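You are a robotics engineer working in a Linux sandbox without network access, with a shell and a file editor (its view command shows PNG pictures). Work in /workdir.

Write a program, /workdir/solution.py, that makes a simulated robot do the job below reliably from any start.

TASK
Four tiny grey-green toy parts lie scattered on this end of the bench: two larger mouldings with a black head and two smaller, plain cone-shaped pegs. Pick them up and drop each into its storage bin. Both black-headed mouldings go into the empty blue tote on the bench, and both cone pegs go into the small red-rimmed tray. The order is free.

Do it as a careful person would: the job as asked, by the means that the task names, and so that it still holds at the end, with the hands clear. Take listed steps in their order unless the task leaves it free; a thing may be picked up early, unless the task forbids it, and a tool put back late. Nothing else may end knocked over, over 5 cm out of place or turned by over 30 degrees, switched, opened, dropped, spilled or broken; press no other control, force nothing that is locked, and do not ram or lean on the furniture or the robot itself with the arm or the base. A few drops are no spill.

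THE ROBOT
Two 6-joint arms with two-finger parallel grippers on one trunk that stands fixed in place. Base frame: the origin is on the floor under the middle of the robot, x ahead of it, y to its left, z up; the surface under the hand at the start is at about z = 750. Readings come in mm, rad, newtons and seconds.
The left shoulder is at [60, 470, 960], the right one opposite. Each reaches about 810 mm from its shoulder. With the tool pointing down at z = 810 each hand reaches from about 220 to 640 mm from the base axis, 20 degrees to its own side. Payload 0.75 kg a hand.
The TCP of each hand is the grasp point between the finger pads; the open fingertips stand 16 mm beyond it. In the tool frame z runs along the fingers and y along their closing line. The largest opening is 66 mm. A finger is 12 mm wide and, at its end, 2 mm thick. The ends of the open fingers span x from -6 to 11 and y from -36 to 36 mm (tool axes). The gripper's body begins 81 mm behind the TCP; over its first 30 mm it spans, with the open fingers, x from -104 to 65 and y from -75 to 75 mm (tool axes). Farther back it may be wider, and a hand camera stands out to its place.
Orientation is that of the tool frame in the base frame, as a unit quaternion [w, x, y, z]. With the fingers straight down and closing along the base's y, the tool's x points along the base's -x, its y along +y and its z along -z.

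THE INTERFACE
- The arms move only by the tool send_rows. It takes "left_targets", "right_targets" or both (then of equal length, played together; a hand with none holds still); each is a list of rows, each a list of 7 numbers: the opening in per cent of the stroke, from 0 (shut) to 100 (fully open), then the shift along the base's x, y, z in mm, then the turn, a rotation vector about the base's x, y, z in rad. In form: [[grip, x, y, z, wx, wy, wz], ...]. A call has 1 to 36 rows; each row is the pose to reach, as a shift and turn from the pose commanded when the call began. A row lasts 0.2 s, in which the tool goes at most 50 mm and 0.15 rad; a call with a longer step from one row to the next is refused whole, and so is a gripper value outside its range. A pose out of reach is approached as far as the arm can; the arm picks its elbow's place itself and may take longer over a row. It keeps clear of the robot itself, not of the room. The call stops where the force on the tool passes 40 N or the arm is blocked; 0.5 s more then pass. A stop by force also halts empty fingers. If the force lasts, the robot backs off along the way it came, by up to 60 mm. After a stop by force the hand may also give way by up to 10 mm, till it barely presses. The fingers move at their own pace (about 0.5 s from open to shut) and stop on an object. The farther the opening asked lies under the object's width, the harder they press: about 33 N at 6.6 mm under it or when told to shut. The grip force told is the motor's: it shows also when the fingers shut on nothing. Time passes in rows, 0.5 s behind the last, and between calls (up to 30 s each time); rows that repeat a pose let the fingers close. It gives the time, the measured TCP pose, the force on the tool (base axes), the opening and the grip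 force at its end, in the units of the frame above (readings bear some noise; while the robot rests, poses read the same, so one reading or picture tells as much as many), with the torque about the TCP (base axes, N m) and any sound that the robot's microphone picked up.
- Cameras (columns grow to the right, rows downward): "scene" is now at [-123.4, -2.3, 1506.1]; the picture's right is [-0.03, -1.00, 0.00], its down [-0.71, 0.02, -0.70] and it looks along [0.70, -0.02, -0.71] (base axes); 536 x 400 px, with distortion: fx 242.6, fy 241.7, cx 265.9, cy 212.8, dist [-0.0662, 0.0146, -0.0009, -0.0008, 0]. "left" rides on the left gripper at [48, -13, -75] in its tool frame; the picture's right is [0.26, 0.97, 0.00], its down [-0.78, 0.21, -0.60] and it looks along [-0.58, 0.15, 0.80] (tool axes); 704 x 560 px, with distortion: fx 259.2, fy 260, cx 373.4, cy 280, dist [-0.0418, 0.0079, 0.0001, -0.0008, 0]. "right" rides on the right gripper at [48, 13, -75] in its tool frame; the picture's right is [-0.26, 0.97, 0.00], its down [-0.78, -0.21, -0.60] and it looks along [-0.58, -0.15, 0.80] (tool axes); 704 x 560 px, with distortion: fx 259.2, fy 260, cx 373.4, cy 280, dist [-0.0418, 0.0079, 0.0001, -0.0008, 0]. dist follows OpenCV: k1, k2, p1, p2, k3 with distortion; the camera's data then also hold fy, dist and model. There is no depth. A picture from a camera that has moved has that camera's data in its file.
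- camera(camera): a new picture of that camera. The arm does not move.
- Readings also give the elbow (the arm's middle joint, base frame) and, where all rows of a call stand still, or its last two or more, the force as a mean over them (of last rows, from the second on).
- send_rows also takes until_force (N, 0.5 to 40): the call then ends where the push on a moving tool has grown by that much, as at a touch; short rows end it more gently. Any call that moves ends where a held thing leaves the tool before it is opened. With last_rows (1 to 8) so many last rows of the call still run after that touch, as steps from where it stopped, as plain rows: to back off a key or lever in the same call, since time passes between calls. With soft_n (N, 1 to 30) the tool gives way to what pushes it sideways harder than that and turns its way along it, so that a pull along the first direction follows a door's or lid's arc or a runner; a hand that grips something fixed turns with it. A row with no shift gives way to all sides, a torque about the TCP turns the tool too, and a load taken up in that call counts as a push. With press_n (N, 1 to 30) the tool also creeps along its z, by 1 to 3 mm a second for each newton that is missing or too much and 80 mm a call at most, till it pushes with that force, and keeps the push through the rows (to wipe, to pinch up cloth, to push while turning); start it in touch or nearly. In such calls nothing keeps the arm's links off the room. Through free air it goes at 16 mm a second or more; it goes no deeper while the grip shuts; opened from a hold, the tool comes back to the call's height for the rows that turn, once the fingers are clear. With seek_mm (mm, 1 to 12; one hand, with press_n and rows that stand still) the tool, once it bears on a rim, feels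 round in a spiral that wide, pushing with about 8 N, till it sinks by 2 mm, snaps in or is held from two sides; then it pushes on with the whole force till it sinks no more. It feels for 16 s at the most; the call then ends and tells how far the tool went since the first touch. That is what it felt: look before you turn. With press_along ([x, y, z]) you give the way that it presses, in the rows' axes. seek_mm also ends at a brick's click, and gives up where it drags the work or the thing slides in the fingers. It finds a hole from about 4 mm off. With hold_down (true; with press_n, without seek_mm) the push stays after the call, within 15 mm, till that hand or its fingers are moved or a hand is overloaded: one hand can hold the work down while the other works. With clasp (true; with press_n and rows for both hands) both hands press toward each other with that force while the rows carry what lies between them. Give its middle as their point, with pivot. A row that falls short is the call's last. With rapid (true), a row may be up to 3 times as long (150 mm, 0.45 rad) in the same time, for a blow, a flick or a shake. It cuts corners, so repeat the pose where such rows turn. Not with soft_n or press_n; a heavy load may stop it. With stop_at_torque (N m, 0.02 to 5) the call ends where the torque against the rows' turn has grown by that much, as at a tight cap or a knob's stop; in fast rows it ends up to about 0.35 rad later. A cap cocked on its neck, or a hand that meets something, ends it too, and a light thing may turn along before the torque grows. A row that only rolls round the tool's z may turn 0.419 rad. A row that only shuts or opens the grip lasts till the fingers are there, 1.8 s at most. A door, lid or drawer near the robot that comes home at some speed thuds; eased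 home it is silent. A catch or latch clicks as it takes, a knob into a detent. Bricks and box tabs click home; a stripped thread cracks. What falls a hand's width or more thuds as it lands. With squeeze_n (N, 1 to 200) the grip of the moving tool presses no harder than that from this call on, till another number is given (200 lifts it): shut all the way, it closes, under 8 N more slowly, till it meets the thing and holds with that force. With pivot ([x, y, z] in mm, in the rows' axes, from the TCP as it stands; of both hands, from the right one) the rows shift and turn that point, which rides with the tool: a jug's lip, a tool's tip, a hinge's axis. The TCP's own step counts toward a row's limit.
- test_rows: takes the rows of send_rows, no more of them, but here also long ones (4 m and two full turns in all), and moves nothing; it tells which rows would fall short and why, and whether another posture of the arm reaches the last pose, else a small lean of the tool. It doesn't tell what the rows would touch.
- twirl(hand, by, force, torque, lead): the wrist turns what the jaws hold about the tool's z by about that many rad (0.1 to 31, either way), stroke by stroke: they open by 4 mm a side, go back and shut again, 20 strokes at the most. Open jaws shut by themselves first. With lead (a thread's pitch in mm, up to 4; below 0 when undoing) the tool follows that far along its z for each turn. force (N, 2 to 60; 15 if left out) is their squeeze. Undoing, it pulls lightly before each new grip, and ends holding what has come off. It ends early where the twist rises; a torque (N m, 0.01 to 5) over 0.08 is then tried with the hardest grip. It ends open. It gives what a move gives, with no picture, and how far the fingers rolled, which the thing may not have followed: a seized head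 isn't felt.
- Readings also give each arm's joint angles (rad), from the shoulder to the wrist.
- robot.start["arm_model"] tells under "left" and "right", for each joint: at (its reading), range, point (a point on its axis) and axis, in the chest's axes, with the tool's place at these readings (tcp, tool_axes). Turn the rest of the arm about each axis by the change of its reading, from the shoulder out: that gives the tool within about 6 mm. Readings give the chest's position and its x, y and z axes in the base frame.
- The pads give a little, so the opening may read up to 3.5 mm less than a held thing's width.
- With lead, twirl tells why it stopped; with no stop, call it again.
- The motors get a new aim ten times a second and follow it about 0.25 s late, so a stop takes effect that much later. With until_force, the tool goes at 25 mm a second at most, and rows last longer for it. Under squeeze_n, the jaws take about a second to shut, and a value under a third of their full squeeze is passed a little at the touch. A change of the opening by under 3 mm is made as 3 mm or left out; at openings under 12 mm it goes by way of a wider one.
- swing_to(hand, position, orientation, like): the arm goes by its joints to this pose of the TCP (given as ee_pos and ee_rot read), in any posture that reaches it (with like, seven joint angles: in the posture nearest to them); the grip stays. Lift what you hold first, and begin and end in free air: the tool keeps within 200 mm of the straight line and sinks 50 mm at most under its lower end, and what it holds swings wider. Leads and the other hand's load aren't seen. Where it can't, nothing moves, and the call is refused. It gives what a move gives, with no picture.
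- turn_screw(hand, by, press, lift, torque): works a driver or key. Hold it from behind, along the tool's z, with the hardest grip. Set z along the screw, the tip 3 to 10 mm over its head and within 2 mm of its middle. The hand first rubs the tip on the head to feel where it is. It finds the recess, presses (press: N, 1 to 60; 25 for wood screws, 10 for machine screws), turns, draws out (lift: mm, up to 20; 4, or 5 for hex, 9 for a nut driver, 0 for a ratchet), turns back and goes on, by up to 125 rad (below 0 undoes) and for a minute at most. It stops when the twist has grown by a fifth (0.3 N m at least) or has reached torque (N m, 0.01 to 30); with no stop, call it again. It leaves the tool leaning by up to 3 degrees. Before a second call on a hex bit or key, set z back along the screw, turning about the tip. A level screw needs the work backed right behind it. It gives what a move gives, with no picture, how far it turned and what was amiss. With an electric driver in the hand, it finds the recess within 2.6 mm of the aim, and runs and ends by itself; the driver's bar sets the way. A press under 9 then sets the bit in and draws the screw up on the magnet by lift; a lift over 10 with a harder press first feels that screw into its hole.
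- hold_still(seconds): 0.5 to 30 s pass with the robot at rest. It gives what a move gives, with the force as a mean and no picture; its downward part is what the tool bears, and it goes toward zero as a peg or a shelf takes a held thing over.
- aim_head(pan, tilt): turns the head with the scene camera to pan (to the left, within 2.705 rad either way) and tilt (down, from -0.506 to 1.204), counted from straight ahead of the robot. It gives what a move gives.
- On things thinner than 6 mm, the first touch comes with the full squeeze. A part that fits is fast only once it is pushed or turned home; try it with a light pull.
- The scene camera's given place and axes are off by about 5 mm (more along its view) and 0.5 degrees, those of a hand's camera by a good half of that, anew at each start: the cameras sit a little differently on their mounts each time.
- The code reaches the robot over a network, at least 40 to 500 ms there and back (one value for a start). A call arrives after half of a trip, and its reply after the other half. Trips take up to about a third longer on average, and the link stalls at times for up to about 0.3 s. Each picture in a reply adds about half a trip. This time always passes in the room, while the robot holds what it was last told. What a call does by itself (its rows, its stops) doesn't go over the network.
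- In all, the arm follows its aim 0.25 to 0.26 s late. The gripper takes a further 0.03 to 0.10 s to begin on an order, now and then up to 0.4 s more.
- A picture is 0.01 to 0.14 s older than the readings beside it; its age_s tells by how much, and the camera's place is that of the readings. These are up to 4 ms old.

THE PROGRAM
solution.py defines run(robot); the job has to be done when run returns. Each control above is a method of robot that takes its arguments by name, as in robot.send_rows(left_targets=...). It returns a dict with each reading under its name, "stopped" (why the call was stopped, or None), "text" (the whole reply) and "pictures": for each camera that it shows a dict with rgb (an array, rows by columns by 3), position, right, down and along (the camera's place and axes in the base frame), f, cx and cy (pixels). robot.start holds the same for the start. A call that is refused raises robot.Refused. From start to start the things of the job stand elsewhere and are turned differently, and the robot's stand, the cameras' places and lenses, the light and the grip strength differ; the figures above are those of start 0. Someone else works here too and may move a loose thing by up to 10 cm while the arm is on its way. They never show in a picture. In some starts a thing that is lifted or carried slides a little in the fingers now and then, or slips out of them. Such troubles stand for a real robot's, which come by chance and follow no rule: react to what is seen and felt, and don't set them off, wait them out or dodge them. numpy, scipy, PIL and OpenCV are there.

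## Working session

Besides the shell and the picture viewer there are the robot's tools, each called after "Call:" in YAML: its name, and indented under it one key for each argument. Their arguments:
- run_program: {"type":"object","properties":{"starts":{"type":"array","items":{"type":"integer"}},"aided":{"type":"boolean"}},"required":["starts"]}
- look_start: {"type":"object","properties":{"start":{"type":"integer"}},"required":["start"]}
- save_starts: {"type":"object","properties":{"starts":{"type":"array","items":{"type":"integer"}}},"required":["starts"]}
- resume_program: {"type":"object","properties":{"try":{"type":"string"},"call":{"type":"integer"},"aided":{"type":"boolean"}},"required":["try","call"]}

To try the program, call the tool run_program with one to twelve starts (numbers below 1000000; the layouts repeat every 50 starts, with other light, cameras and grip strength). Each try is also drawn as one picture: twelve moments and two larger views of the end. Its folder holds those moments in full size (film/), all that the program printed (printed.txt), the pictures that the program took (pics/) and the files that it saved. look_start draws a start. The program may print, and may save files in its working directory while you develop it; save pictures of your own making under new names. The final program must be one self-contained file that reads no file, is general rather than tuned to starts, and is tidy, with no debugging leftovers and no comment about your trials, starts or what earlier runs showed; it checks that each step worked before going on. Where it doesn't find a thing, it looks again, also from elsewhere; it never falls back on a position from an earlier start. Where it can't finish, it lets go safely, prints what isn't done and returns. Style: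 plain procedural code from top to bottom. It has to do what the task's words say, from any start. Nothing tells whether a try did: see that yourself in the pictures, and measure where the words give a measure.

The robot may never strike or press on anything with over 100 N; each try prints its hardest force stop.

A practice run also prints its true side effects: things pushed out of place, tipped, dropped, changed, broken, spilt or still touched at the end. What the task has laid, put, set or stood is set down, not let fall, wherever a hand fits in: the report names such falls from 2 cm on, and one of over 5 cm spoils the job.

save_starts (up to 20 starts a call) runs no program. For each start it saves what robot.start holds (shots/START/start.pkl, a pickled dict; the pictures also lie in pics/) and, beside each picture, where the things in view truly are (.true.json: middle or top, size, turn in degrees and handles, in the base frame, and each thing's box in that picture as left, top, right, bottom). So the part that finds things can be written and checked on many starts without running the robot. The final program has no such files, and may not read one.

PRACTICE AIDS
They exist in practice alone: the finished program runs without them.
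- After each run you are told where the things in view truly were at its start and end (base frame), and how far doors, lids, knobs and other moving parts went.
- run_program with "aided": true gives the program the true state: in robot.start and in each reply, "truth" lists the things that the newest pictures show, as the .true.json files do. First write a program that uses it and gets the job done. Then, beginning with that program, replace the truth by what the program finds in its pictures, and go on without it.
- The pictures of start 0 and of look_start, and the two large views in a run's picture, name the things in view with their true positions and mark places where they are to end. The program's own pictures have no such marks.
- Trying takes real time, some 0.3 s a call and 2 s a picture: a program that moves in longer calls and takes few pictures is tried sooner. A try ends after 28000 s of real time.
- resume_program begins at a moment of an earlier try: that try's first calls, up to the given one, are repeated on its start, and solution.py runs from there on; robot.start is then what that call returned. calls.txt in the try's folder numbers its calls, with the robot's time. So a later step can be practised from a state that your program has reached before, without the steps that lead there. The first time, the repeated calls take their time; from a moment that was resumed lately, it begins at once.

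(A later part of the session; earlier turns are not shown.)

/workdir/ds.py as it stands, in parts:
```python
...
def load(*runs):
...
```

```bash
cd /workdir && sed -n 680,1010p main.py
```

```text
    for *tip, yaw, lean in poses:
        tip, axes = np.array(tip, float), attitude(yaw, lean)
        while stretch(arm, tip, axes) > -5:
            tip[:2] -= 0.01 * wrist_from_shoulder(arm, tip, axes)[:2]
        yield tip, axes


def survey(job, arm, wide):
    """Looks the arm's half of the bench over, calibrates the arm on what it sees and returns the parts' tracks."""
    park(other_arm(job, arm))
    arm.opening = STROKE
    views, tracks = [], []
    for tip, axes in viewpoints(job, arm, wide):
        travel(job, arm, tip, axes)
        views.append(look(arm))
    if not arm.mount_known:
        calibrate_mount(arm, views[:3])
    for view in views:
        for sighting in find_parts(correct_view(arm, view)):
            gaps = [distance(spot_of(arm, track[-1]), sighting.xy) if track[-1].view is not view else np.inf
                    for track in tracks]
            if min(gaps, default=np.inf) < 22:
                tracks[np.argmin(gaps)].append(sighting)
            else:
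                tracks.append([sighting])
                arm.tracks.append(tracks[-1])
        calibrate_joints(arm)
    for box in job.bins.values():
        fit_bin(box, [correct_view(arm, view) for view in views], 4)
    for track in tracks:
        for sighting in track:
            sighting.xy = spot_of(arm, sighting)
    return [track for track in tracks if not in_bin(bin_on_side(job, -arm.side), track[0].xy)]


def new_part(job, sightings):
    """A part as these sightings show it. Lying in a bin counts a little for being of that bin's kind."""
    nearest = min(sightings, key=lambda s: s.range)
    lead = np.average([s.moulding_lead for s in sightings], weights=[s.score ** 8 / s.range ** 2 for s in sightings])
    lead += 0.08 * in_bin(job.bins["moulding"], nearest.xy) - 0.08 * in_bin(job.bins["peg"], nearest.xy)
    return SimpleNamespace(xy=nearest.xy, fits=nearest.fits, moulding_lead=lead, failed_axes=[])


def take_stock(job, wide):
    """Finds the bins and lists the parts afresh, with the kind, place and heading of each."""
    for arm in job.arms:
        park(arm)
    find_bins(job)
    groups = []
    for arm in job.arms:
        unmatched = list(groups)
        for track in survey(job, arm, wide):
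            gaps = [distance(group[0].xy, track[0].xy) for group in unmatched]
            if min(gaps, default=np.inf) < 32:
                unmatched.pop(np.argmin(gaps)).extend(track)
            else:
                groups.append(list(track))
    parts = [new_part(job, group) for group in groups if len(group) > 1 or group[0].score > 0.84]
    job.parts = sorted(parts, key=lambda part: part.moulding_lead)
    pegs = sum(part.moulding_lead < 0 for part in parts)
    if len(parts) <= 2 * EACH_KIND:
        pegs = np.clip(pegs, len(parts) - EACH_KIND, EACH_KIND)
    for k, part in enumerate(job.parts):
        part.kind = "peg" if k < pegs else "moulding"
        dbg("PART", part.kind, part.xy, best_fit(part.fits, part.kind).heading, "lead %.2f" % part.moulding_lead, "stored" if stored(job, part) else "")


def stored(job, part):
    return in_bin(job.bins[part.kind], part.xy)


# ---------------------------------------------------------------- moving one part

def follow_bins(job, view):
    """Refits the bins to a hand's picture, after the head's camera has shown whether one was moved far."""
    overview = take_view(job.head)
    for box in job.bins.values():
        old = box.pose
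        fit_bin(box, [overview], 1)
        if distance(box.pose[:2], old[:2]) < 35:
            box.pose = old
        fit_bin(box, [view])


def sight_part(job, part, view, within, least_score=FAIR_SCORE):
    """The sighting nearest to the part's place that is not of another part; None if there is none."""
    others = [p.xy for p in job.parts if p is not part]
    sightings = [s for s in find_parts(view, least_score) if distance(s.xy, part.xy) < within
                 and all(distance(s.xy, xy) > min(20, distance(s.xy, part.xy)) for xy in others)]
    return min(sightings, key=lambda s: distance(s.xy, part.xy), default=None)


def choose_arm(job, part):
    """The arm that best grips the part and reaches its bin; else one that can pass it to the other."""
    choices = []
    for arm in job.arms:
        ways, ends = grips(job, arm, part), bin_releases(job, arm, part)
        if ways:
            choices.append((ways[0].cost + (ends[0].cost if ends else 24), arm))
            dbg("   arm", arm.name, "grip %.1f" % ways[0].cost, "end %.1f" % ends[0].cost if ends else "no end")
    if not choices:
        raise Setback("neither hand fits in")
    return min(choices, key=lambda choice: choice[0])[1]


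def line_up(job, arm, part):
    """Hovers over the part until a new picture bears the chosen grip out."""
    grip = first_in_reach(arm, grips(job, arm, part))
    for tries_left in (2, 1, 0):
        travel(job, arm, drawn_back(grip.tip, grip.axes, 95), grip.axes)
        view = look(arm)
        follow_bins(job, view)
        sighting = sight_part(job, part, view, 130)
        if sighting is None:
            raise Setback("it is no longer where it was")
        part.xy, part.fits = sighting.xy, sighting.fits
        if sighting.score > 0.93 and abs(sighting.moulding_lead) > 0.06:
            part.kind = "moulding" if sighting.moulding_lead > 0 else "peg"
        better = first_in_reach(arm, grips(job, arm, part))
        same_turn = angle_between(grip.axes, better.axes) < 0.3
        dbg("grip", better.tip, Rotation.from_matrix(better.axes @ DOWN.T).as_euler("ZYX", degrees=True), "cost %.1f room %.0f" % (better.cost, better.room))
        if distance(better.tip, grip.tip) < 20 and (same_turn or not tries_left):
            return (better if same_turn else grip), sighting
        grip = better
    raise Setback("it does not lie still")


def touch_down(arm, xy, axes):
    """Sinks in small steps, steering as it goes, till the fingertips touch; then takes the weight off them."""
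    free = max(push_down(arm), 5)
    for _ in range(25):
        z = tip_pose(arm)[0][2]
        move(arm, np.r_[xy, z - 2], axes)
        dbg("   step", tip_pose(arm)[0] - np.r_[xy, 0], push_down(arm))
        if z - tip_pose(arm)[0][2] < 0.8 and push_down(arm) > free + 3:
            break
        if z < MAT_Z - 10:
            raise Setback("the fingers find no bench")
    for _ in range(10):
        ease_up(arm, 1.5)
        if push_down(arm) < free - 3.5:
            break
    dbg("   touch", tip_pose(arm)[0] - np.r_[xy, 0], push_down(arm))


def hover_z(pose, height):
    """The height for the middle of the fingertips at which their lowest corner is this far above the pose."""
    corners = np.vstack([finger_points(GRIP_OPENING, side, TIP[2:]) for side in (-1, 1)]) - TIP
    return pose.tip[2] + height - (corners @ pose.axes[2]).min()


def lower_onto(job, arm, part):
    """Brings the open fingers down round the part; gives the grip if the part then lies right between them."""
    grip, sighting = line_up(job, arm, part)
    if stored(job, part):
        raise Setback("it already lies in its bin")
    aim = grip.tip[:2] - part.xy
    track = [sighting]
    arm.tracks.append(track)
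    for height, within in ((60, 12), (32, 7), (15, 5)):
        move(arm, drawn_back(np.r_[part.xy + aim, hover_z(grip, 9)], grip.axes, height - 9), grip.axes, 12)
        sighting = sight_part(job, part, look(arm), within, FAINT_SCORE)
        if sighting is None:
            return None
        if sighting.score > CLEAR_SCORE:
            track.append(sighting)
            calibrate_joints(arm)
            part.xy, part.fits = spot_of(arm, sighting), sighting.fits
    touch_down(arm, part.xy + aim, grip.axes)
    sighting = sight_part(job, part, look(arm), 6, FAINT_SCORE)
    if sighting and sighting.score > CLEAR_SCORE:
        part.xy, part.fits = sighting.xy, sighting.fits
    tip, axes = tip_pose(arm)
    across, along, _ = axes.T @ np.r_[part.xy + aim - tip[:2], 0]
    dbg("between", sighting is not None, "%.1f %.1f z %.1f" % (across, along, tip[2]))
    return grip if sighting and abs(across) < 3 and abs(along) < 4.5 and tip[2] < hover_z(grip, 9) else None


def holding(arm):
    met = grip_width(arm) > arm.opening + 1.5 or arm.reading[arm.name + "_finger_force"] > 1
    return arm.squeeze == HOLD_N and met and grip_width(arm) < 20


def check_held(arm):
    if not holding(arm):
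        raise Setback("it is not in the fingers")


def close_on(arm, fit):
    """Closes gently to just under the part's width, so that a part that slips is not wedged and shot out."""
    line = tip_pose(arm)[1][:, 1]
    twist = abs((np.degrees(np.arctan2(line[1], line[0])) - fit.heading + 90) % 180 - 90)
    width = np.interp(twist, fit.shape.twists, fit.shape.widths)
    if fit.shape.dip:
        set_opening(arm, width + 4.5)
        tip, axes = tip_pose(arm)
        touch_down(arm, tip[:2], axes)
        dbg("narrowed", grip_width(arm))
    set_opening(arm, width - OVERLAP, HOLD_N)
    dbg("shut", grip_width(arm), "want %.1f" % width, push_down(arm))
    for _ in range(5):
        if grip_width(arm) > width + 1.5:
            ease_up(arm, 1.5)
            dbg("eased", grip_width(arm), push_down(arm))
    if fit.shape.kind == "moulding" and not holding(arm):
        set_opening(arm, EDGE_WIDTH - OVERLAP, HOLD_N)
        dbg("eased", grip_width(arm), "further")


def rise(arm, height):
    here, now = tip_pose(arm)
    move(arm, drawn_back(here, now, height), now, 6)


def pick_up(job, arm, part):
    """Grips and lifts the part. After a miss the hand rises before it opens: a finger may be resting on the part."""
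    arm.opening = GRIP_OPENING
    for _ in range(6):
        arm.last_grip = lower_onto(job, arm, part)
        if arm.last_grip:
            close_on(arm, best_fit(part.fits, part.kind))
            rise(arm, 18)
            dbg("risen", grip_width(arm), tip_pose(arm)[0][2])
            if holding(arm):
                return
            set_opening(arm, GRIP_OPENING)
        else:
            part.failed_axes.append(tip_pose(arm)[1])
    raise Setback("the fingers get no hold of it")


def set_down(arm, pose):
    """From above the pose: lowers the part till the fingertips are just clear of it, and opens them."""
    for height, step in ((30, 10), (14, 8), (RELEASE_GAP, 4)):
        move(arm, np.r_[pose.tip[:2], hover_z(pose, height)], pose.axes, step)
    dbg("release", tip_pose(arm)[0], "aim %.1f" % hover_z(pose, RELEASE_GAP), grip_width(arm), push_down(arm))
    set_opening(arm, GRIP_OPENING)


def put_down(job, arm, part):
    """Sets the part down in its bin or, where this arm does not reach that, on the mat for the other arm."""
    box = job.bins[part.kind]
    for _ in range(5):
        end = first_in_reach(arm, bin_releases(job, arm, part) or handover_releases(job, arm, part))
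        dbg("end", end.tip, Rotation.from_matrix(end.axes @ DOWN.T).as_euler("ZYX", degrees=True), "cost %.1f room %.0f" % (end.cost, end.room))
        bound_for_bin = in_bin(box, end.tip[:2])
        travel(job, arm, np.r_[end.tip[:2], (box.rim if bound_for_bin else MAT_Z) + 40], end.axes)
        check_held(arm)
        follow_bins(job, look(arm))
        if in_bin(box, end.tip[:2]) == bound_for_bin and room_for(job, end.tip, end.axes) > min(end.room, 16) - 5:
            break
    else:
        raise Setback("its bin does not stand still")
    set_down(arm, end)
    part.xy = end.tip[:2]
    reach(arm, end.tip + [0, 0, 100], end.axes, 12)
    sighting = sight_part(job, part, look(arm), 60)
    if sighting is None:
        raise Setback("it is not seen where it was let go")
    part.xy, part.fits = sighting.xy, sighting.fits


def let_go_safely(job, arm):
    """After a setback: sets what the hand still holds back where it was taken from, and opens."""
    try:
        if holding(arm):
            travel(job, arm, arm.last_grip.tip + [0, 0, 45], arm.last_grip.axes)
            set_down(arm, arm.last_grip)
    finally:
        set_opening(arm, GRIP_OPENING)


def put_away(job, part):
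    for _ in range(2):
        arm = choose_arm(job, part)
        park(other_arm(job, arm))
        dbg("FETCH", part.kind, part.xy, arm.name)
        try:
            pick_up(job, arm, part)
            put_down(job, arm, part)
        except (Setback, job.robot.Refused):
            let_go_safely(job, arm)
            raise
        if stored(job, part):
            return


def attempt(job, what, step, *arguments):
    try:
        step(*arguments)
        return True
    except (Setback, job.robot.Refused) as setback:
        print(f"{what}: {setback}")
        return False


def run(robot):
    job = SimpleNamespace(robot=robot, arms=[new_arm(robot, "left", 1), new_arm(robot, "right", -1)],
                          head=SimpleNamespace(robot=robot, name="scene", cast=(0, 0)), bins=new_bins(), parts=[])
    wide, fruitless = False, 0
    for rounds_left in reversed(range(ROUNDS)):
        if not attempt(job, "Taking stock", take_stock, job, wide):
            continue
        loose = [part for part in job.parts if not stored(job, part)]
        wide = len(job.parts) < 2 * EACH_KIND and not loose
        fruitless += wide
        if not rounds_left or fruitless > 2 or not (loose or wide):
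            break
        for part in sorted(loose, key=lambda part: -part.xy[1]):
            attempt(job, f"Putting a {part.kind} away", put_away, job, part)
    for arm in job.arms:
        attempt(job, f"Clearing the {arm.name} hand", park, arm)
    for kind, box in job.bins.items():
        count = sum(part.kind == kind and stored(job, part) for part in job.parts)
        print(f"{'Done' if count >= EACH_KIND else 'Not done'}: {count} of {EACH_KIND} {kind}s seen in the {box.name}.")
```

```bash
cd /workdir && cat exp10.py && cat rec2.py && cat census2.py && cat brief.py && cat final.py && ls runs | tail -40
```

```text
N = 44; CONDS = [(2, 3), (2, 5)]
def run(robot):
    job = SimpleNamespace(robot=robot, arms=[new_arm(robot, "left", 1), new_arm(robot, "right", -1)], bins=new_bins(), parts=[])
    take_stock(job, False)
    rng = np.random.default_rng(int(job.parts[0].xy[0]))
    arm = job.arms[0]; park(other_arm(job, arm))
    part = sorted([p for p in job.parts if p.kind == "peg"], key=lambda p: -p.xy[1])[0]
    globals()["follow_bins"] = lambda *a: None
    home = np.array([front_of_bins(job) - 110, part.xy[1] + 10])
    for n in range(N):
        sq, dip = CONDS[n % len(CONDS)]
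        globals()["HOLD_N"] = sq; SHAPES[1].dip = dip
        dbg("TRIAL", n, sq, dip)
        try:
            pick_up(job, arm, part)
            rise(arm, 35)
            upright = grip_width(arm) < 7.5
            end = SimpleNamespace(tip=np.r_[home + rng.uniform(-12, 12, 2), MAT_Z], axes=attitude(rng.uniform(-70, 30), 0))
            move(arm, end.tip + [0, 0, 40], end.axes); dbg("carried", grip_width(arm))
            set_down(arm, end); part.xy = end.tip[:2]
        except (Setback, robot.Refused) as e:
            dbg("FAIL", e)
            set_opening(arm, GRIP_OPENING)
            travel(job, arm, np.r_[home + [40, -40], 930], attitude(0))
            if "no clear" in str(e) or follow_part(job, arm, part, look(arm), 200) is None:
                take_stock(job, False); park(other_arm(job, arm))
                mine = [p for p in job.parts if p.kind == "peg" and not stored(job, p) and grips(job, arm, p)]
                if not mine: return
                part = min(mine, key=lambda p: distance(p.xy, home))


import pickle as _pickle, traceback as _tb, builtins as _b, time as _time
np.set_printoptions(precision=1, suppress=True, linewidth=200)
_inner = run


class _Rec:
    def __init__(s, robot):
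        s._r = robot; s.start = robot.start; s.Refused = robot.Refused; s.log = [("start", {}, robot.start)]
    def __getattr__(s, n):
        f = getattr(s._r, n)
        def g(**k):
            if len(s.log) > 1500: raise RuntimeError('cap')
            r = f(**k)
            q = {a: b for a, b in r.items() if a != "text" or n == "test_rows"}
            q["pictures"] = {c: {**p, "rgb": cv2.imencode(".png", np.ascontiguousarray(p["rgb"]))[1]} for c, p in r.get("pictures", {}).items()}
            s.log.append((n, k, q))
            if r.get("stopped"): dbg("   [stopped: %s]" % r["stopped"])
            if n == "test_rows" and "would fall" in r["text"]: dbg("   [test: %s]" % r["text"][:200])
            if "sound" in r.get("text", "").lower(): dbg("   [%s]" % [l for l in r["text"].split("\n") if "sound" in l.lower()])
            return r
        return g


def run(robot):
    rec = _Rec(robot)
    out = open("trace.txt", "w")
    def p(*a):
        _b.print("%3d" % (len(rec.log) - 1), *a, file=out); out.flush()
    def pr(*a):
        p("!!", *a); _b.print(*a)
    globals()["dbg"] = p; globals()["print"] = pr
    try:
        _inner(rec)
    except Exception:
        p(_tb.format_exc()); _b.print(_tb.format_exc())
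    finally:
        p("cpu %.0f" % _time.process_time())
        _pickle.dump(rec.log, open("log.pkl", "wb"))
import sys; from census import *
out=[]; cache={}
for r in rows:
    if r['run'] not in cache: cache={r['run']:(pickle.load(open(r['run']+'/log.pkl','rb')),open(r['run']+'/trace.txt').read().split('\n'))}
    L,tr=cache[r['run']]; i=r['i']; name='left'
    b=[l.split() for l in tr if ' between ' in l and int(l.split()[0])<i][-1]; j=int(b[0])-1
    p0=np.array(L[j][2][name+'_ee_pos']); p1=np.array(L[i][2][name+'_ee_pos']); im=i-1 if L[i-1][0]=='send_rows' else i-2; pm=np.array(L[im][2][name+'_ee_pos']); w,x,y,z=L[j][2][name+'_ee_rot']; A=Rotation.from_quat([x,y,z,w]).as_matrix()
    d=A.T@(p1-p0); d0=A.T@(pm-p0)
    zs=[L[k][2][name+'_ee_pos'][2] for k in range(j-8,i) if L[k][0]=='send_rows']
    dip=r['cond'].split()[-1] if r['cond'] else '3'
    out.append((dip,r['out'],float(b[3])-d[0],float(b[4])-d[1],np.linalg.norm((p1-pm)[:2]),p1[2]-min(zs),L[im][2][name+'_contact_force'][2],r['tilt'],r['run'][5:],i))
for o in sorted(out,key=lambda o:(o[0],o[2])):
    if o[1]!='held': print('dip %s %-10s across %5.1f along %5.1f slide %.1f lift %.1f Fz %4.1f tilt %d %s %d'%o)
for dip in '02345':
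    H=np.array([o[2:7] for o in out if o[0]==dip and o[1]=='held'])
    if len(H): print(dip,'held',len(H),'across',np.sort(H[:,0]),'\n    slide',np.percentile(H[:,2],[50,90]),'lift',np.percentile(H[:,3],[10,50,90]))
import sys,re
for run in sys.argv[1:]:
    print('==',run); line=''; last=''
    for l in open(run+'/trace.txt'):
        w=l.split(); 
        if len(w)<2: continue
        k=w[1]
        if k=='blob':
            m=re.findall(r'[mps] (-?\d\.\d\d)',l); last=max(m) if (last=='' or w[0]!=lastn) else max(last,max(m)); lastn=w[0]
        elif k=='FETCH':
            if line: print(line)
            line='%s %s %s'%(w[0],w[2][0],w[-1][0].upper())
        elif k=='grip':
            e=re.findall(r'\[([^\]]*)\]',l); p=e[0].split(); a=e[1].split(); line+=' | (%.0f,%.0f) y%.0f l%.0f'%(float(p[0]),float(p[1]),float(a[0]),-float(a[1]))
        elif k=='between': line+=' b%s(%s) %s,%s z%s'%(w[2][0],last,w[3],w[4],w[6])
        elif k=='shut': line+=' shut %s/%s'%(w[2],w[4])
        elif k=='eased': line+=' e'+w[2]
        elif k=='risen': line+=' r'+w[2]
        elif k=='end': line+=' END'
        elif k=='release': e=re.findall(r'\[([^\]]*)\]',l)[0].split(); line+=' rel z%.0f w%s'%(float(e[2]),w[-2])
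        elif k=='PART':
            if 'PART'+w[0] not in line:
                if line: print(line)
                line='PART'+w[0]
            e=re.findall(r'\[([^\]]*)\]',l)[0].split(); line+=' %s(%.0f,%.0f)%s%s'%(w[2][0],float(e[0]),float(e[1]),w[w.index('lead')+1],'*' if 'stored' in l else '')
        elif k=='!!' and 'Done' not in l: line+=' !!'+' '.join(w[2:])[:70]
        elif 'sound' in l.lower() or 'Traceback' in l or 'Error' in l: line+=' '+l.strip()[:90]
    print(line)
# the last pictures into each bin, for checking by eye
import pickle,sys,cv2,numpy as np,re
from scipy.spatial.transform import Rotation
T=[]
for run in sys.argv[1:]:
    L=pickle.load(open(run+'/log.pkl','rb')); tr=open(run+'/trace.txt').read().split('\n')
    P=[l for l in tr if ' PART ' in l]; n=P[-1].split()[0]; P=[l for l in P if l.split()[0]==n]
    row=[]
    for kind,cam in (('peg','left'),('moulding','right')):
        pts=np.array([[*map(float,re.findall(r'\[([^\]]*)\]',l)[0].split()),757] for l in P if kind in l]); best=None
        for i in range(int(n),max(int(n)-45,0),-1):
            if L[i][0]!='camera' or cam not in L[i][2]['pictures'] or not len(pts): continue
            p=L[i][2]['pictures'][cam]; A=np.array([p['right'],p['down'],p['along']]); loc=(pts-p['position'])@A.T
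            px=loc[:,:2]/loc[:,2:]*p['f']+[p['cx'],p['cy']]; im=cv2.imdecode(p['rgb'],1)
            d=np.linalg.norm(pts.mean(0)[:2]-np.array(p['position'][:2]))
            if (loc[:,2]>0).all() and (px[:,1]<260).all() and (px>0).all() and (best is None or d<best[0]): best=(d,im,px.mean(0),i)
        if best is None: row.append(np.zeros((300,400,3),np.uint8)); continue
        c=np.clip(best[2],[133,100],[570,460]).astype(int); im=best[1][c[1]-100:c[1]+100,c[0]-133:c[0]+133,::-1]
        im=cv2.resize(im,(400,300),interpolation=cv2.INTER_CUBIC); cv2.putText(im,run.split('start')[1]+' '+kind,(3,16),0,0.6,(0,255,255),2); row.append(im)
    T.append(np.hstack(row))
if len(T)%2: T.append(T[0]*0)
cv2.imwrite('v.png',np.vstack([np.hstack(T[i:i+2]) for i in range(0,len(T),2)]))
006_start3
006_start4
007_start10
007_start21
007_start4
008_start0
009_start0
010_start0
010_start4
011_start0
011_start23
011_start5
012_start0
012_start23
013_start0
013_start17
013_start23
013_start4
014_start17
014_start4
015_start17
015_start4
016_start17
016_start4
017_start17
017_start4
018_start117
018_start4
019_start61
019_start63
019_start69
019_start73
019_start84
019_start88
020_start113
020_start76
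023_start113
023_start76
024_start66
024_start75
```

```bash
cd /workdir && cat census.py && python3 census2.py 2>&1 | tail -60
```

```text
import pickle,numpy as np,re,glob,sys,collections
from scipy.spatial.transform import Rotation
np.set_printoptions(precision=1,suppress=True,linewidth=220)
rows=[]
for run in sys.argv[1:]:
    try: L=pickle.load(open(run+'/log.pkl','rb')); tr=open(run+'/trace.txt').read().split('\n')
    except Exception: continue
    cond=''
    for j,l in enumerate(tr):
        if 'TRIAL' in l: cond=' '.join(l.split()[3:])
        m=re.match(r'\s*(\d+) shut',l)
        if not m: continue
        i=int(m.group(1)); name='left' if 'left_targets' in L[i][1] else 'right'; r=L[i][2]
        if 'truth' not in r: continue
        p=np.array(r[name+'_ee_pos']); w,x,y,z=r[name+'_ee_rot']; A=Rotation.from_quat([x,y,z,w]).as_matrix()
        ps=[t for t in L[i-1][2]['truth'] if 'peg' in t['name']]
        if not ps: continue
        t0=min(ps,key=lambda t:np.linalg.norm(t['centre']-p))
        if np.linalg.norm(t0['centre']-p)>35 or not 70<t0['tilt']<95: continue
        others=[t['centre'] for t in ps if t is not t0]
        c=[t for t in r['truth'] if 'peg' in t['name'] and t['centre'] not in others]; u=min(c,key=lambda t:np.linalg.norm(t['centre']-p))
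        d=np.linalg.norm(np.subtract(u['centre'],t0['centre'])); f=r[name+'_finger_force']; w=r[name+'_grip_width']
        out='tunnel' if u['centre'][2]<752 and d<40 else 'jump' if d>45 else 'stall' if w>15 else 'held' if (f>0.8 and d<9 and 60<u['tilt']<96) else 'overturned' if (f>0.8 and d<9 and w>11.5) else 'upright' if u['tilt']>165 and d<15 else 'other'
        rows.append(dict(run=run,i=i,cond=cond,out=out,d=d,tilt=u['tilt'],f=f,w=w,sq=L[i][1].get('squeeze_n'),tg=L[i][1][name+'_targets'][-1][0]*.66))
if __name__=='__main__':
    C=collections.defaultdict(collections.Counter)
    for r in rows: C[(r['run'][5:8],r['cond'],r['sq'],round(r['tg']/3)*3)][r['out']]+=1
    for k in C: print(k,sum(C[k].values()),dict(C[k]))
```

```bash
cd /workdir && cat cl4.py && ls runs && du -sh runs && df -h . | tail -1
```

```text
import pickle,numpy as np,re,glob,sys
from scipy.spatial.transform import Rotation
np.set_printoptions(precision=1,suppress=True,linewidth=220)
for run in sys.argv[1:]:
    L=pickle.load(open(run+'/log.pkl','rb')); tr=open(run+'/trace.txt').read().split('\n'); cond=''
    for j,l in enumerate(tr):
        if 'TRIAL' in l: cond=' '.join(l.split()[3:])
        m=re.match(r'\s*(\d+) shut',l)
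        if not m: continue
        i=int(m.group(1)); name='left' if 'left_targets' in L[i][1] else 'right'
        r=L[i][2]; p=np.array(r[name+'_ee_pos']); w,x,y,z=r[name+'_ee_rot']; A=Rotation.from_quat([x,y,z,w]).as_matrix()
        ps=[t for t in L[i-1][2]['truth'] if 'peg' in t['name'] or 'mould' in t['name']]
        t0=min(ps,key=lambda t:np.linalg.norm(t['centre']-p)); others=[t['centre'] for t in ps if t is not t0]
        def peg(r):
            q=np.array(r[name+'_ee_pos']); c=[t for t in r['truth'] if t['name']==t0['name'] and t['centre'] not in others]
            return min(c,key=lambda t:np.linalg.norm(t['centre']-q)) if c else dict(centre=[0,0,0],tilt=-1,yaw=0)
        bt=[x for x in tr[j-14:j] if 'between' in x][-1].split()[3:]
        off=90 if 'peg' in t0['name'] else 0; tw=lambda t,A:(np.degrees(np.arctan2(A[1,1],A[0,1]))-t['yaw']-off+90)%180-90
        ser=[]
        for k in range(i,min(i+12,len(L))):
            if L[k][0]!='send_rows': continue
            q=L[k][2]; t=peg(q); s='%d/%.1f'%(t['tilt'],q[name+'_grip_width'])
            if L[k][1][name+'_targets'][-1][0]>30:
                ser.append('open d=%.0f z%.0f'%(np.linalg.norm(np.subtract(t['centre'][:2],q[name+'_ee_pos'][:2])),t['centre'][2])); break
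            if not ser or ser[-1]!=s: ser.append(s)
        u=peg(r)
        print(run[-2:],i,'[%s]'%cond,t0['name'][0],'tilt',t0['tilt'],'tw %.0f>%.0f'%(tw(t0,A),tw(u,A)),'f',r[name+'_finger_force'],'dz %.0f'%(u['centre'][2]-t0['centre'][2]),*bt[:2],'|',*ser)
003_start0
004_start0
004_start4
005_start15
005_start3
006_start10
006_start3
006_start4
007_start10
007_start21
007_start4
008_start0
009_start0
010_start0
010_start4
011_start0
011_start23
011_start5
012_start0
012_start23
013_start0
013_start17
013_start23
013_start4
014_start17
014_start4
015_start17
015_start4
016_start17
016_start4
017_start17
017_start4
018_start117
018_start4
019_start61
019_start63
019_start69
019_start73
019_start84
019_start88
020_start113
020_start76
023_start113
023_start76
024_start66
024_start75
5.3G	runs
/dev/vda        252G  7.6G   74G  10% /
```

```bash
cd /workdir && python3 census.py runs/01[0-8]* runs/020* 2>&1 | tail -50; python3 census2.py runs/018* runs/020* 2>&1 | tail -60
```

```text
('010', '', 7, 0) 9 {'held': 3, 'upright': 2, 'other': 1, 'jump': 1, 'overturned': 2}
('011', '', 7, 0) 7 {'upright': 1, 'overturned': 4, 'jump': 1, 'held': 1}
('012', '1', 1, 0) 9 {'held': 2, 'overturned': 2, 'stall': 4, 'other': 1}
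('012', '2', 2, 0) 9 {'overturned': 4, 'held': 1, 'stall': 2, 'upright': 2}
('012', '3', 3, 0) 10 {'upright': 3, 'held': 2, 'other': 1, 'overturned': 4}
('012', '4.5', 4.5, 0) 10 {'other': 2, 'held': 1, 'stall': 1, 'overturned': 3, 'upright': 3}
('013', '', 2, 6) 10 {'upright': 2, 'held': 1, 'other': 1, 'overturned': 6}
('014', '1 0', 1, 6) 15 {'overturned': 5, 'stall': 4, 'held': 3, 'upright': 2, 'other': 1}
('014', '1 90', 1, 6) 12 {'stall': 1, 'held': 7, 'other': 4}
('014', '1.4 0', 1.4, 6) 7 {'overturned': 5, 'held': 2}
('014', '1.4 90', 1.4, 6) 9 {'stall': 1, 'held': 5, 'other': 3}
('014', '1 90', 1, 3) 1 {'held': 1}
('015', '2 9', 2, 6) 24 {'held': 23, 'other': 1}
('015', '2 14', 2, 6) 35 {'other': 27, 'held': 8}
('015', '2 5', 2, 6) 12 {'held': 10, 'other': 1, 'overturned': 1}
('016', '2 0', 2, 12) 20 {'overturned': 12, 'held': 5, 'jump': 1, 'upright': 2}
('016', '2 2', 2, 12) 17 {'held': 11, 'other': 2, 'upright': 1, 'overturned': 3}
('016', '2 4', 2, 12) 20 {'held': 18, 'other': 2}
('017', '90 -5.3', 2, 9) 16 {'held': 5, 'other': 8, 'jump': 2, 'stall': 1}
('017', '70 -3.8', 2, 9) 12 {'other': 5, 'stall': 1, 'held': 6}
('017', '90 -3.8', 2, 9) 19 {'other': 12, 'held': 7}
('017', '90 -5.3', 2, 6) 3 {'other': 3}
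('017', '70 -3.8', 2, 6) 1 {'held': 1}
('017', '90 -3.8', 2, 6) 4 {'jump': 2, 'held': 1, 'other': 1}
('018', '2 3', 2, 12) 33 {'overturned': 3, 'upright': 3, 'held': 24, 'other': 3}
('018', '2 5', 2, 12) 28 {'held': 26, 'tunnel': 1, 'other': 1}
dip 3 upright    across  -4.1 along  -1.1 slide 1.5 lift -0.1 Fz -0.8 tilt 180 018_start117 143
dip 3 other      across  -3.5 along  -2.8 slide 1.9 lift 0.5 Fz -3.7 tilt 82 018_start117 1115
dip 3 other      across  -2.1 along  -1.2 slide 0.3 lift -0.1 Fz  1.6 tilt 82 018_start4 248
dip 3 other      across  -1.7 along   1.0 slide 2.4 lift 1.8 Fz -1.4 tilt 82 018_start4 1267
dip 3 overturned across  -1.5 along   1.3 slide 2.3 lift 0.1 Fz -1.3 tilt 112 018_start117 504
dip 3 upright    across  -1.4 along   2.7 slide 1.4 lift -0.2 Fz  1.3 tilt 180 018_start117 665
dip 3 upright    across  -1.3 along  -0.3 slide 0.5 lift 0.1 Fz -0.6 tilt 180 018_start4 145
dip 3 overturned across  -1.1 along  -0.8 slide 0.2 lift 0.1 Fz -0.4 tilt 96 018_start117 334
dip 3 overturned across  -0.6 along   0.8 slide 0.2 lift 0.0 Fz  0.6 tilt 103 018_start117 59
dip 5 tunnel     across  -2.7 along  -0.8 slide 0.8 lift 0.4 Fz -0.6 tilt 90 018_start117 877
dip 5 other      across  -2.5 along   3.2 slide 0.8 lift 1.3 Fz -1.4 tilt 81 018_start4 851
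3 held 24 across [-4.3 -4.1 -3.5 -3.4 -3.3 -3.1 -3.  -2.6 -2.5 -2.5 -2.4 -2.4 -2.3 -2.1 -1.7 -1.6 -1.5 -1.2 -1.1 -1.  -0.7 -0.7 -0.3  0.3] 
    slide [1.2 2.2] lift [0.  0.3 0.4]
5 held 26 across [-4.7 -4.6 -4.4 -3.6 -3.3 -3.2 -3.2 -2.9 -2.9 -2.5 -2.5 -2.2 -2.1 -2.1 -2.1 -1.7 -1.5 -1.1 -0.7 -0.3 -0.2 -0.   0.5  0.8  1.   1.1] 
    slide [1.  2.6] lift [0.1 0.2 0.4]
```

```bash
cd /workdir && cat > tun.py <<'EOF'
import pickle,sys,numpy as np
from scipy.spatial.transform import Rotation
np.set_printoptions(precision=1,suppress=True,linewidth=220)
run,i0,i1=sys.argv[1],int(sys.argv[2]),int(sys.argv[3])
L=pickle.load(open(run+'/log.pkl','rb'))
for k in range(i0,i1):
    n,a,r=L[k]
    if n!='send_rows': print(k,n); continue
    name='left' if 'left_targets' in a else 'right'
    p=np.array(r[name+'_ee_pos']); row=np.array(a[name+'_targets'][-1])
    s=''
    if 'truth' in r:
        ps=[t for t in r['truth'] if 'peg' in t['name']]
        if ps:
            t=min(ps,key=lambda t:np.linalg.norm(t['centre']-p)); s='%s tilt %s yaw %s'%(t['centre'],t['tilt'],t['yaw'])
    print(k,'op %.1f'%(row[0]*.66),row[1:4],'sq',a.get('squeeze_n'),'pos',p,'w',r[name+'_grip_width'],'f',r[name+'_finger_force'],'F',r.get(name+'_mean force',r[name+'_contact_force']),s)
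EOF
python3 tun.py runs/018_start117 860 884; python3 brief.py runs/020* runs/023* | cut -c1-400
```

```text
860 op 28.0 [-1.7  1.5 -2. ] sq 7 pos [312.5 325.8 774.7] w 28.0 f 0.2 F [1.43, -1.69, 5.33] [309.0, 321.0, 755.0] tilt 82 yaw 7.0
861 op 28.0 [ 0.3  0.5 -2. ] sq 7 pos [311.7 326.8 773. ] w 28.0 f 0.0 F [2.3, 0.61, 6.71] [309.0, 321.0, 755.0] tilt 82 yaw 7.0
862 op 28.0 [ 1.  -0.4 -2. ] sq 7 pos [311.1 327.3 771.2] w 28.0 f 0.1 F [-3.91, 2.33, 8.28] [309.0, 321.0, 755.0] tilt 82 yaw 7.0
863 op 28.0 [ 1.7 -0.9 -2. ] sq 7 pos [311.3 327.1 771.2] w 28.6 f 1.6 F [-5.03, 3.83, 20.98] [309.0, 321.0, 755.0] tilt 82 yaw 7.0
864 op 28.0 [0.  0.  1.5] sq 7 pos [311.3 327.1 771.2] w 28.6 f 1.7 F [-6.24, 4.28, 18.88] [309.0, 321.0, 755.0] tilt 82 yaw 7.0
865 op 28.0 [0.  0.  1.5] sq 7 pos [311.3 327.1 771.2] w 28.4 f 1.5 F [-5.16, 3.94, 12.85] [309.0, 321.0, 755.0] tilt 82 yaw 7.0
866 op 28.0 [0.  0.  1.5] sq 7 pos [311.2 327.2 771.2] w 28.0 f 0.5 F [-6.75, 3.0, 7.41] [309.0, 321.0, 755.0] tilt 82 yaw 7.0
867 op 28.0 [0.  0.  1.5] sq 7 pos [311.1 327.2 771.3] w 28.0 f 0.0 F [-5.87, 2.54, 2.52] [309.0, 321.0, 755.0] tilt 82 yaw 7.0
868 camera
869 op 17.7 [0. 0. 0.] sq 7 pos [311.4 326.6 771.3] w 18.0 f 0.1 F [-4.31, 1.03, 1.43] [309.0, 321.0, 755.0] tilt 82 yaw 7.0
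870 op 17.7 [-0. -0. -2.] sq 7 pos [311.9 326.2 771.4] w 18.0 f 0.1 F [-2.83, 0.56, 4.94] [309.0, 321.0, 755.0] tilt 82 yaw 7.0
871 op 17.7 [-0.5  0.4 -2. ] sq 7 pos [312.7 326.8 771. ] w 18.0 f 0.0 F [-2.89, 0.49, 7.36] [309.0, 321.0, 755.0] tilt 82 yaw 7.0
872 op 17.7 [-1.3 -0.2 -2. ] sq 7 pos [312.7 326.8 770.8] w 18.0 f 0.1 F [-4.59, 4.68, 12.38] [309.0, 321.0, 755.0] tilt 82 yaw 7.0
873 op 17.7 [0.  0.  1.5] sq 7 pos [312.7 326.8 770.8] w 18.0 f 0.4 F [-5.56, 4.52, 10.6] [309.0, 321.0, 755.0] tilt 82 yaw 7.0
874 op 17.7 [0.  0.  1.5] sq 7 pos [312.2 327.1 770.9] w 17.8 f 0.0 F [-6.5, 3.28, 4.23] [309.0, 321.0, 755.0] tilt 82 yaw 7.0
875 op 17.7 [0.  0.  1.5] sq 7 pos [311.5 327.1 770.6] w 18.0 f 0.0 F [-4.67, 3.77, 1.91] [309.0, 321.0, 755.0] tilt 82 yaw 7.0
876 op 17.7 [0.  0.  1.5] sq 7 pos [310.2 327.3 770.6] w 18.0 f 0.1 F [-3.23, 2.39, -0.77] [309.0, 322.0, 755.0] tilt 82 yaw 7.0
877 op 11.4 [0. 0. 0.] sq 2 pos [310.  326.5 771. ] w 11.2 f 0.1 F [-2.92, 1.44, -1.17] [306.0, 322.0, 750.0] tilt 90 yaw 2.0
878 op 11.4 [ 0.4  0.4 18. ] sq 2 pos [307.3 328.5 782.4] w 11.2 f 0.0 F [2.39, -2.3, -10.94] [306.0, 322.0, 750.0] tilt 90 yaw 2.0
879 op 28.0 [0. 0. 0.] sq 7 pos [307.3 328.5 782.9] w 28.4 f 0.1 F [3.95, -3.02, -11.21] [306.0, 322.0, 750.0] tilt 90 yaw 2.0
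880 test_rows
881 op 28.0 [ 0.6  0.7 25.6] sq 7 pos [306.5 329.1 807.7] w 28.4 f 0.0 F [-1.25, -0.87, -11.18] [306.0, 322.0, 750.0] tilt 90 yaw 2.0
882 op 28.0 [ 6.4 -2.1 57.8] sq 7 pos [313.3 327.  865.7] w 28.4 f 0.1 F [0.63, -0.66, -9.86] [306.0, 322.0, 750.0] tilt 90 yaw 2.0
883 camera
== runs/020_start113
 9 Traceback (most recent call last):
== runs/020_start76
 9 Traceback (most recent call last):
== runs/023_start113
PART31 p(380,177)-0.08 p(365,252)-0.07 m(432,-123)0.11 m(412,74)0.12
31 m R | (435,-124) y-35 l22 bT(0.94) 0.3,0.6 z756.4 shut 17.0/16.5 r16.7 !!dropped from 78
66 m R | (369,-101) y-40 l-0 bT(0.98) 0.1,-0.3 z754.9 shut 12.4/12.4 r12.4 !!dropped from 39
98 m R | (391,-74) y-30 l-0 bT(0.98) -0.9,5.9 z755.5 | (387,-83) y-15 l-0 | (387,-82) y-15 l-0 bT(0.98) -0.9,0.8 z755.3 shut 12.4/12.6 r12.4 !!dropped from 85
168 m R | (359,-57) y75 l-0 bT(0.97) -1.8,-1.1 z755.5 shut 12.4/12.5 r12.4 !!dropped from 82
205 m R | (380,-74) y70 l-0 bT(0.97) -0.2,-0.2 z755.3 shut 12.7/12.5 r12.7 !!dropped from 73
237 m R | (377,-91) y-35 l-0 bT(0.91) -0.5,-0.2 z754.6 shut 24.3/13.1 e21.6 e13.0 r13.0 !!dropped from 79
273 m R !!FAIL the right hand has no clear way there
PART299 p(380,178)-0.09 p(365,252)-0.08 m(483,-129)0.00 m(411,76)0.11
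299 m R | (417,79) y30 l36 bT(0.95) 0.2,0.2 z757.5 shut 12.7/12.4 r12.7 !!dropped from 79
335 m R | (366,-86) y45 l-0 bT(0.97) -1.6,-0.5 z754.1 shut 12.4/12.4 r12.4 !!dropped from 51
368 m R | (388,-65) y110 l-0 bT(0.94) -0.1,-1.0 z753.9 shut 12.4/12.5 r12.4 !!dropped from 66
402 m R | (383,-84) y95 l-0 bT(0.96) 1.4,-0.5 z753.6 shut 12.4/12.4 r12.4 !!dropped from 46
434 m R | (400,-57) y0 l-0 | (401,-58) y-55 l-0 | (400,-59) y-60 l-0 bT(0.90) -0.1,-0.8 z753.6 shut 12.4/12.4 r12.4 !!dropped from 96
476 m R | (400,-90) y-55 l-0 bT(0.99) 0.7,1.1 z753.2 shut 12.4/12.4 r12.4 !!dropped from 66
512 m R | (368,-101) y65 l-0 bT(0.97) 0.9,-0.1 z753.5 shut 12.4/12.4 r12.4 !!dropped from 86
546 m R | (396,-83) y45 l-0 bT(0.96) -0.8,0.3 z753.6 shut 12.4/12.4 r12.4 !!dropped from 79
579 m R | (362,-86) y35 l-0 bT(0.94) -2.9,2.3 z753.8 shut 14.6/15.2 e12.7 r12.7 !!dropped from 90
616 m R | (380,-90) y35 l-0 bT(0.90) 1.5,-1.2 z753.6 shut 12.7/13.7 r12.7 !!dropped from 74
651 m R | (436,-30) y15 l15 bT(0.96) 0.3,-0.3 z754.6 shut 17.0/16.6 r17.0 !!dropped from 49
690 m R | (353,-108) y105 l-0 bT(0.95) -1.8,-2.1 z754.0 shut 12.4/12.5 r12.4 !!dropped from 60
725 m R | (386,-84) y35 l-0 bT(0.97) 0.1,1.5 z755.8 shut 12.4/12.5 r12.4 !!dropped from 47
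758 m R | (377,-98) y-35 l-0 bT(0.97) -0.5,1.0 z755.6 shut 12.4/12.4 r12.4 !!dropped from 39
793 m R | (372,-79) y-10 l-0 bT(0.98) 0.2,0.6 z756.0 shut 12.7/12.5 r12.7 !!dropped from 56
== runs/023_start76
PART32 p(374,180)-0.09 p(359,254)-0.08 m(422,-66)0.10 m(335,-77)0.11
32 m R | (334,-73) y-60 l-0 bT(0.97) 0.1,1.3 z758.1 shut 12.6/12.4 r12.6 !!dropped from 52
67 m R | (371,-80) y35 l-0 bT(0.98) -0.5,-0.6 z756.7 shut 12.5/12.4 r12.6 !!dropped from 98
100 m R | (391,-87) y50 l-0 bT(0.98) -2.4,0.1 z756.8 shut 17.0/16.3 r17.0 !!FAIL stopped in row 13 (right hand): the held thing left the tool; the
PART156 p(374,181)-0.10 p(359,254)-0.09 m(424,-64)0.10 m(371,-77)0.12
156 m R | (374,-74) y100 l-0 bT(0.94) -1.3,-0.8 z757.6 shut 12.6/12.4 r12.6 !!dropped from 60
188 m R | (396,-78) y65 l-0 bT(0.95) 0.7,0.1 z757.6 shut 12.6/12.5 r12.6 !!dropped from 76
218 m R | (390,-82) y5 l-0 bT(0.97) 0.6,-0.3 z757.6 shut 16.6/16.2 r16.6 !!dropped from 65
253 m R | (390,-97) y45 l-0 bT(0.97) -0.3,-0.4 z757.4 shut 12.6/12.5 r12.6 !!dropped from 53
285 m R | (366,-78) y5 l-0 bT(0.97) 0.0,1.6 z757.5 shut 12.6/12.5 r12.6 !!dropped from 86
317 m R | (379,-84) y20 l-0 bT(0.98) 0.2,0.4 z757.1 shut 12.6/12.4 r12.6 !!dropped from 88
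351 m R | (388,-80) y-5 l-0 bT(0.97) -0.1,-0.1 z756.9 shut 12.5/12.5 r12.5 !!dropped from 61 !!FAIL lost
PART409 p(374,181)-0.10 p(359,254)-0.09
```

```bash
cd /workdir && python3 brief.py runs/024* | cut -c1-330; python3 census.py runs/024* runs/019*
```

```text
== runs/024_start66
PART22 p(368,183)-0.09 p(351,257)-0.08 m(354,-69)0.06 m(403,85)0.10
22 m R !!rim gap 122 | (355,-67) y50 l-0 bT(0.97) 1.6,-0.7 z756.1 shut 12.3/12.5 r12.6
65 m R !!rim gap 6 | (477,-113) y0 l36 bT(0.93) -1.4,1.4 z762.8 shut 13.4/15.1 !!FAIL stopped in row 3 (right hand): the held thing left the tool; the 
PART123 p(368,184)-0.10 p(351,257)-0.08 m(403,88)0.10 m(379,-85)0.10
123 m R !!rim gap 99 | (378,-85) y-50 l-0 bT(0.98) -0.3,2.7 z759.5 shut 12.6/12.4 r12.6
169 m R !!rim gap -6 | (488,-112) y0 l36 | (492,-111) y0 l36 bT(0.88) 0.7,-0.7 z761.2 shut 28.0/12.6 e28.0 e28.0 e28.0 e28.0 e28.0 e12.6 r12.6
229 m R !!rim gap -3 | (500,-105) y5 l36 bT(0.89) -0.4,0.1 z760.8 shut 28.3/12.4 e28.3 e28.0 e28.0 e28.0 e28.0 e28.0 r11.8
286 m R !!rim gap 9 | (498,-135) y5 l30 bT(0.90) -1.0,1.0 z760.0 shut 12.0/12.8 r12.0 END rel z786 w12.0
329 p L !!rim gap 138 | (351,257) y-20 l-0 bT(0.98) 4.5,1.4 z753.3 | (351,258) y-20 l-0 bT(0.98) -0.2,0.2 z753.0 shut 11.8/13.1 r11.8 | (353,267) y-20 l-0 bT(0.98) 1.6,-0.3 z753.1 shut 13.2/13.1 r13.2
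446 p L !!rim gap 13 | (474,254) y6 l24 bT(0.92) 0.3,0.2 z754.6 shut 10.1/13.3 r11.5 | (478,262) y45 l-0 | (480,262) y1 l24 | (478,262) y45 l-0 bT(0.90) 0.4,0.4 z755.0 shut 10.4/13.0 r10.4 | (488,266) y-90 l-0 !!FAIL it is no longer where it was
PART576 p(484,264)-0.12 p(367,183)-0.10 m(403,86)0.09 m(585,-147)0.17*
578 p L !!rim gap 8 | (486,264) y-90 l-0 | (485,263) y-90 l-0 bT(0.95) -0.8,1.3 z757.2 shut 7.3/5.4 e7.3 e7.3 e7.3 e7.3 e7.3 r7.3 !!FAIL lost
PART664 p(368,185)-0.09 m(402,86)0.12 m(584,-146)0.16*
665 p L !!rim gap 49 | (366,184) y-90 l-0 bT(0.98) 0.8,-0.4 z754.1 shut 12.0/13.1 r12.0 !!FAIL it is no longer where it was
PART748 m(403,86)0.12 m(584,-146)0.16*
== runs/024_start75
PART21 p(270,173)-0.11 p(257,248)-0.10 m(233,1)0.08 m(236,-128)0.10
21 m R !!rim gap 135 | (236,-128) y15 l-0 bT(0.97) -1.1,0.1 z753.8 shut 12.6/12.6 r12.6
64 m R !!rim gap 8 | (367,-107) y0 l36 bT(0.86) 0.4,-0.8 z759.1 shut 12.6/14.4 r12.6
109 m R !!rim gap 2 | (374,-104) y0 l36 bT(0.87) -0.7,1.0 z760.0 shut 12.8/14.4 e12.2 r12.2
154 m R !!rim gap -1 | (380,-103) y0 l36 bT(0.89) -0.0,-0.0 z760.8 shut 12.9/14.4 e11.7 r11.6
200 m R !!rim gap -4 | (388,-101) y0 l36 bT(0.89) -1.4,-0.9 z761.7 shut 12.6/14.8 e11.9 r11.9
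248 m R !!rim gap -4 | (399,-100) y0 l36 bT(0.90) -1.3,0.3 z761.8 shut 12.8/14.8 e11.9 r11.9 END rel z764 w12.1
293 p L !!rim gap 124 | (256,247) y-20 l-0 bT(0.98) 0.6,-1.1 z756.0 shut 13.3/13.1 r13.3
340 p L !!rim gap 9 | (386,244) y-1 l22 bT(0.93) -0.6,-1.5 z758.7 shut 13.1/13.2 r13.1
389 p L !!rim gap 10 | (385,233) y-1 l22 bT(0.94) 0.4,-1.7 z758.2 shut 12.4/13.2 r12.2 | (384,239) y0 l22 bT(0.94) -0.7,-1.6 z757.6 shut 5.1/5.1 r4.9
470 p L !!rim gap -0 | (392,237) y-25 l-0 | (389,237) y-5 l-20 !!FAIL it is no longer where it was
PART512 p(390,238)-0.18 p(266,177)-0.12 m(228,4)0.09 m(517,-141)0.16*
514 p L !!rim gap -6 | (392,239) y30 l22 | (393,238) y25 l22 bT(0.94) -0.3,0.4 z756.3 shut 16.0/5.7 e16.0 e16.0 e12.4 e12.2 e12.2 r6.3
567 p L !!rim gap -1 | (418,244) y40 l22 | (416,239) y-90 l-0 | (417,244) y40 l15 bT(0.91) 1.2,0.7 z755.7 shut 14.5/13.2 r11.4 END !!FAIL it is not in the fingers
PART649 p(413,244)-0.13 p(268,176)-0.12 m(230,-0)0.08 m(516,-141)0.16*
('024', '', 2, 12) 8 {'other': 1, 'overturned': 2, 'held': 3, 'tunnel': 1, 'upright': 1}
```

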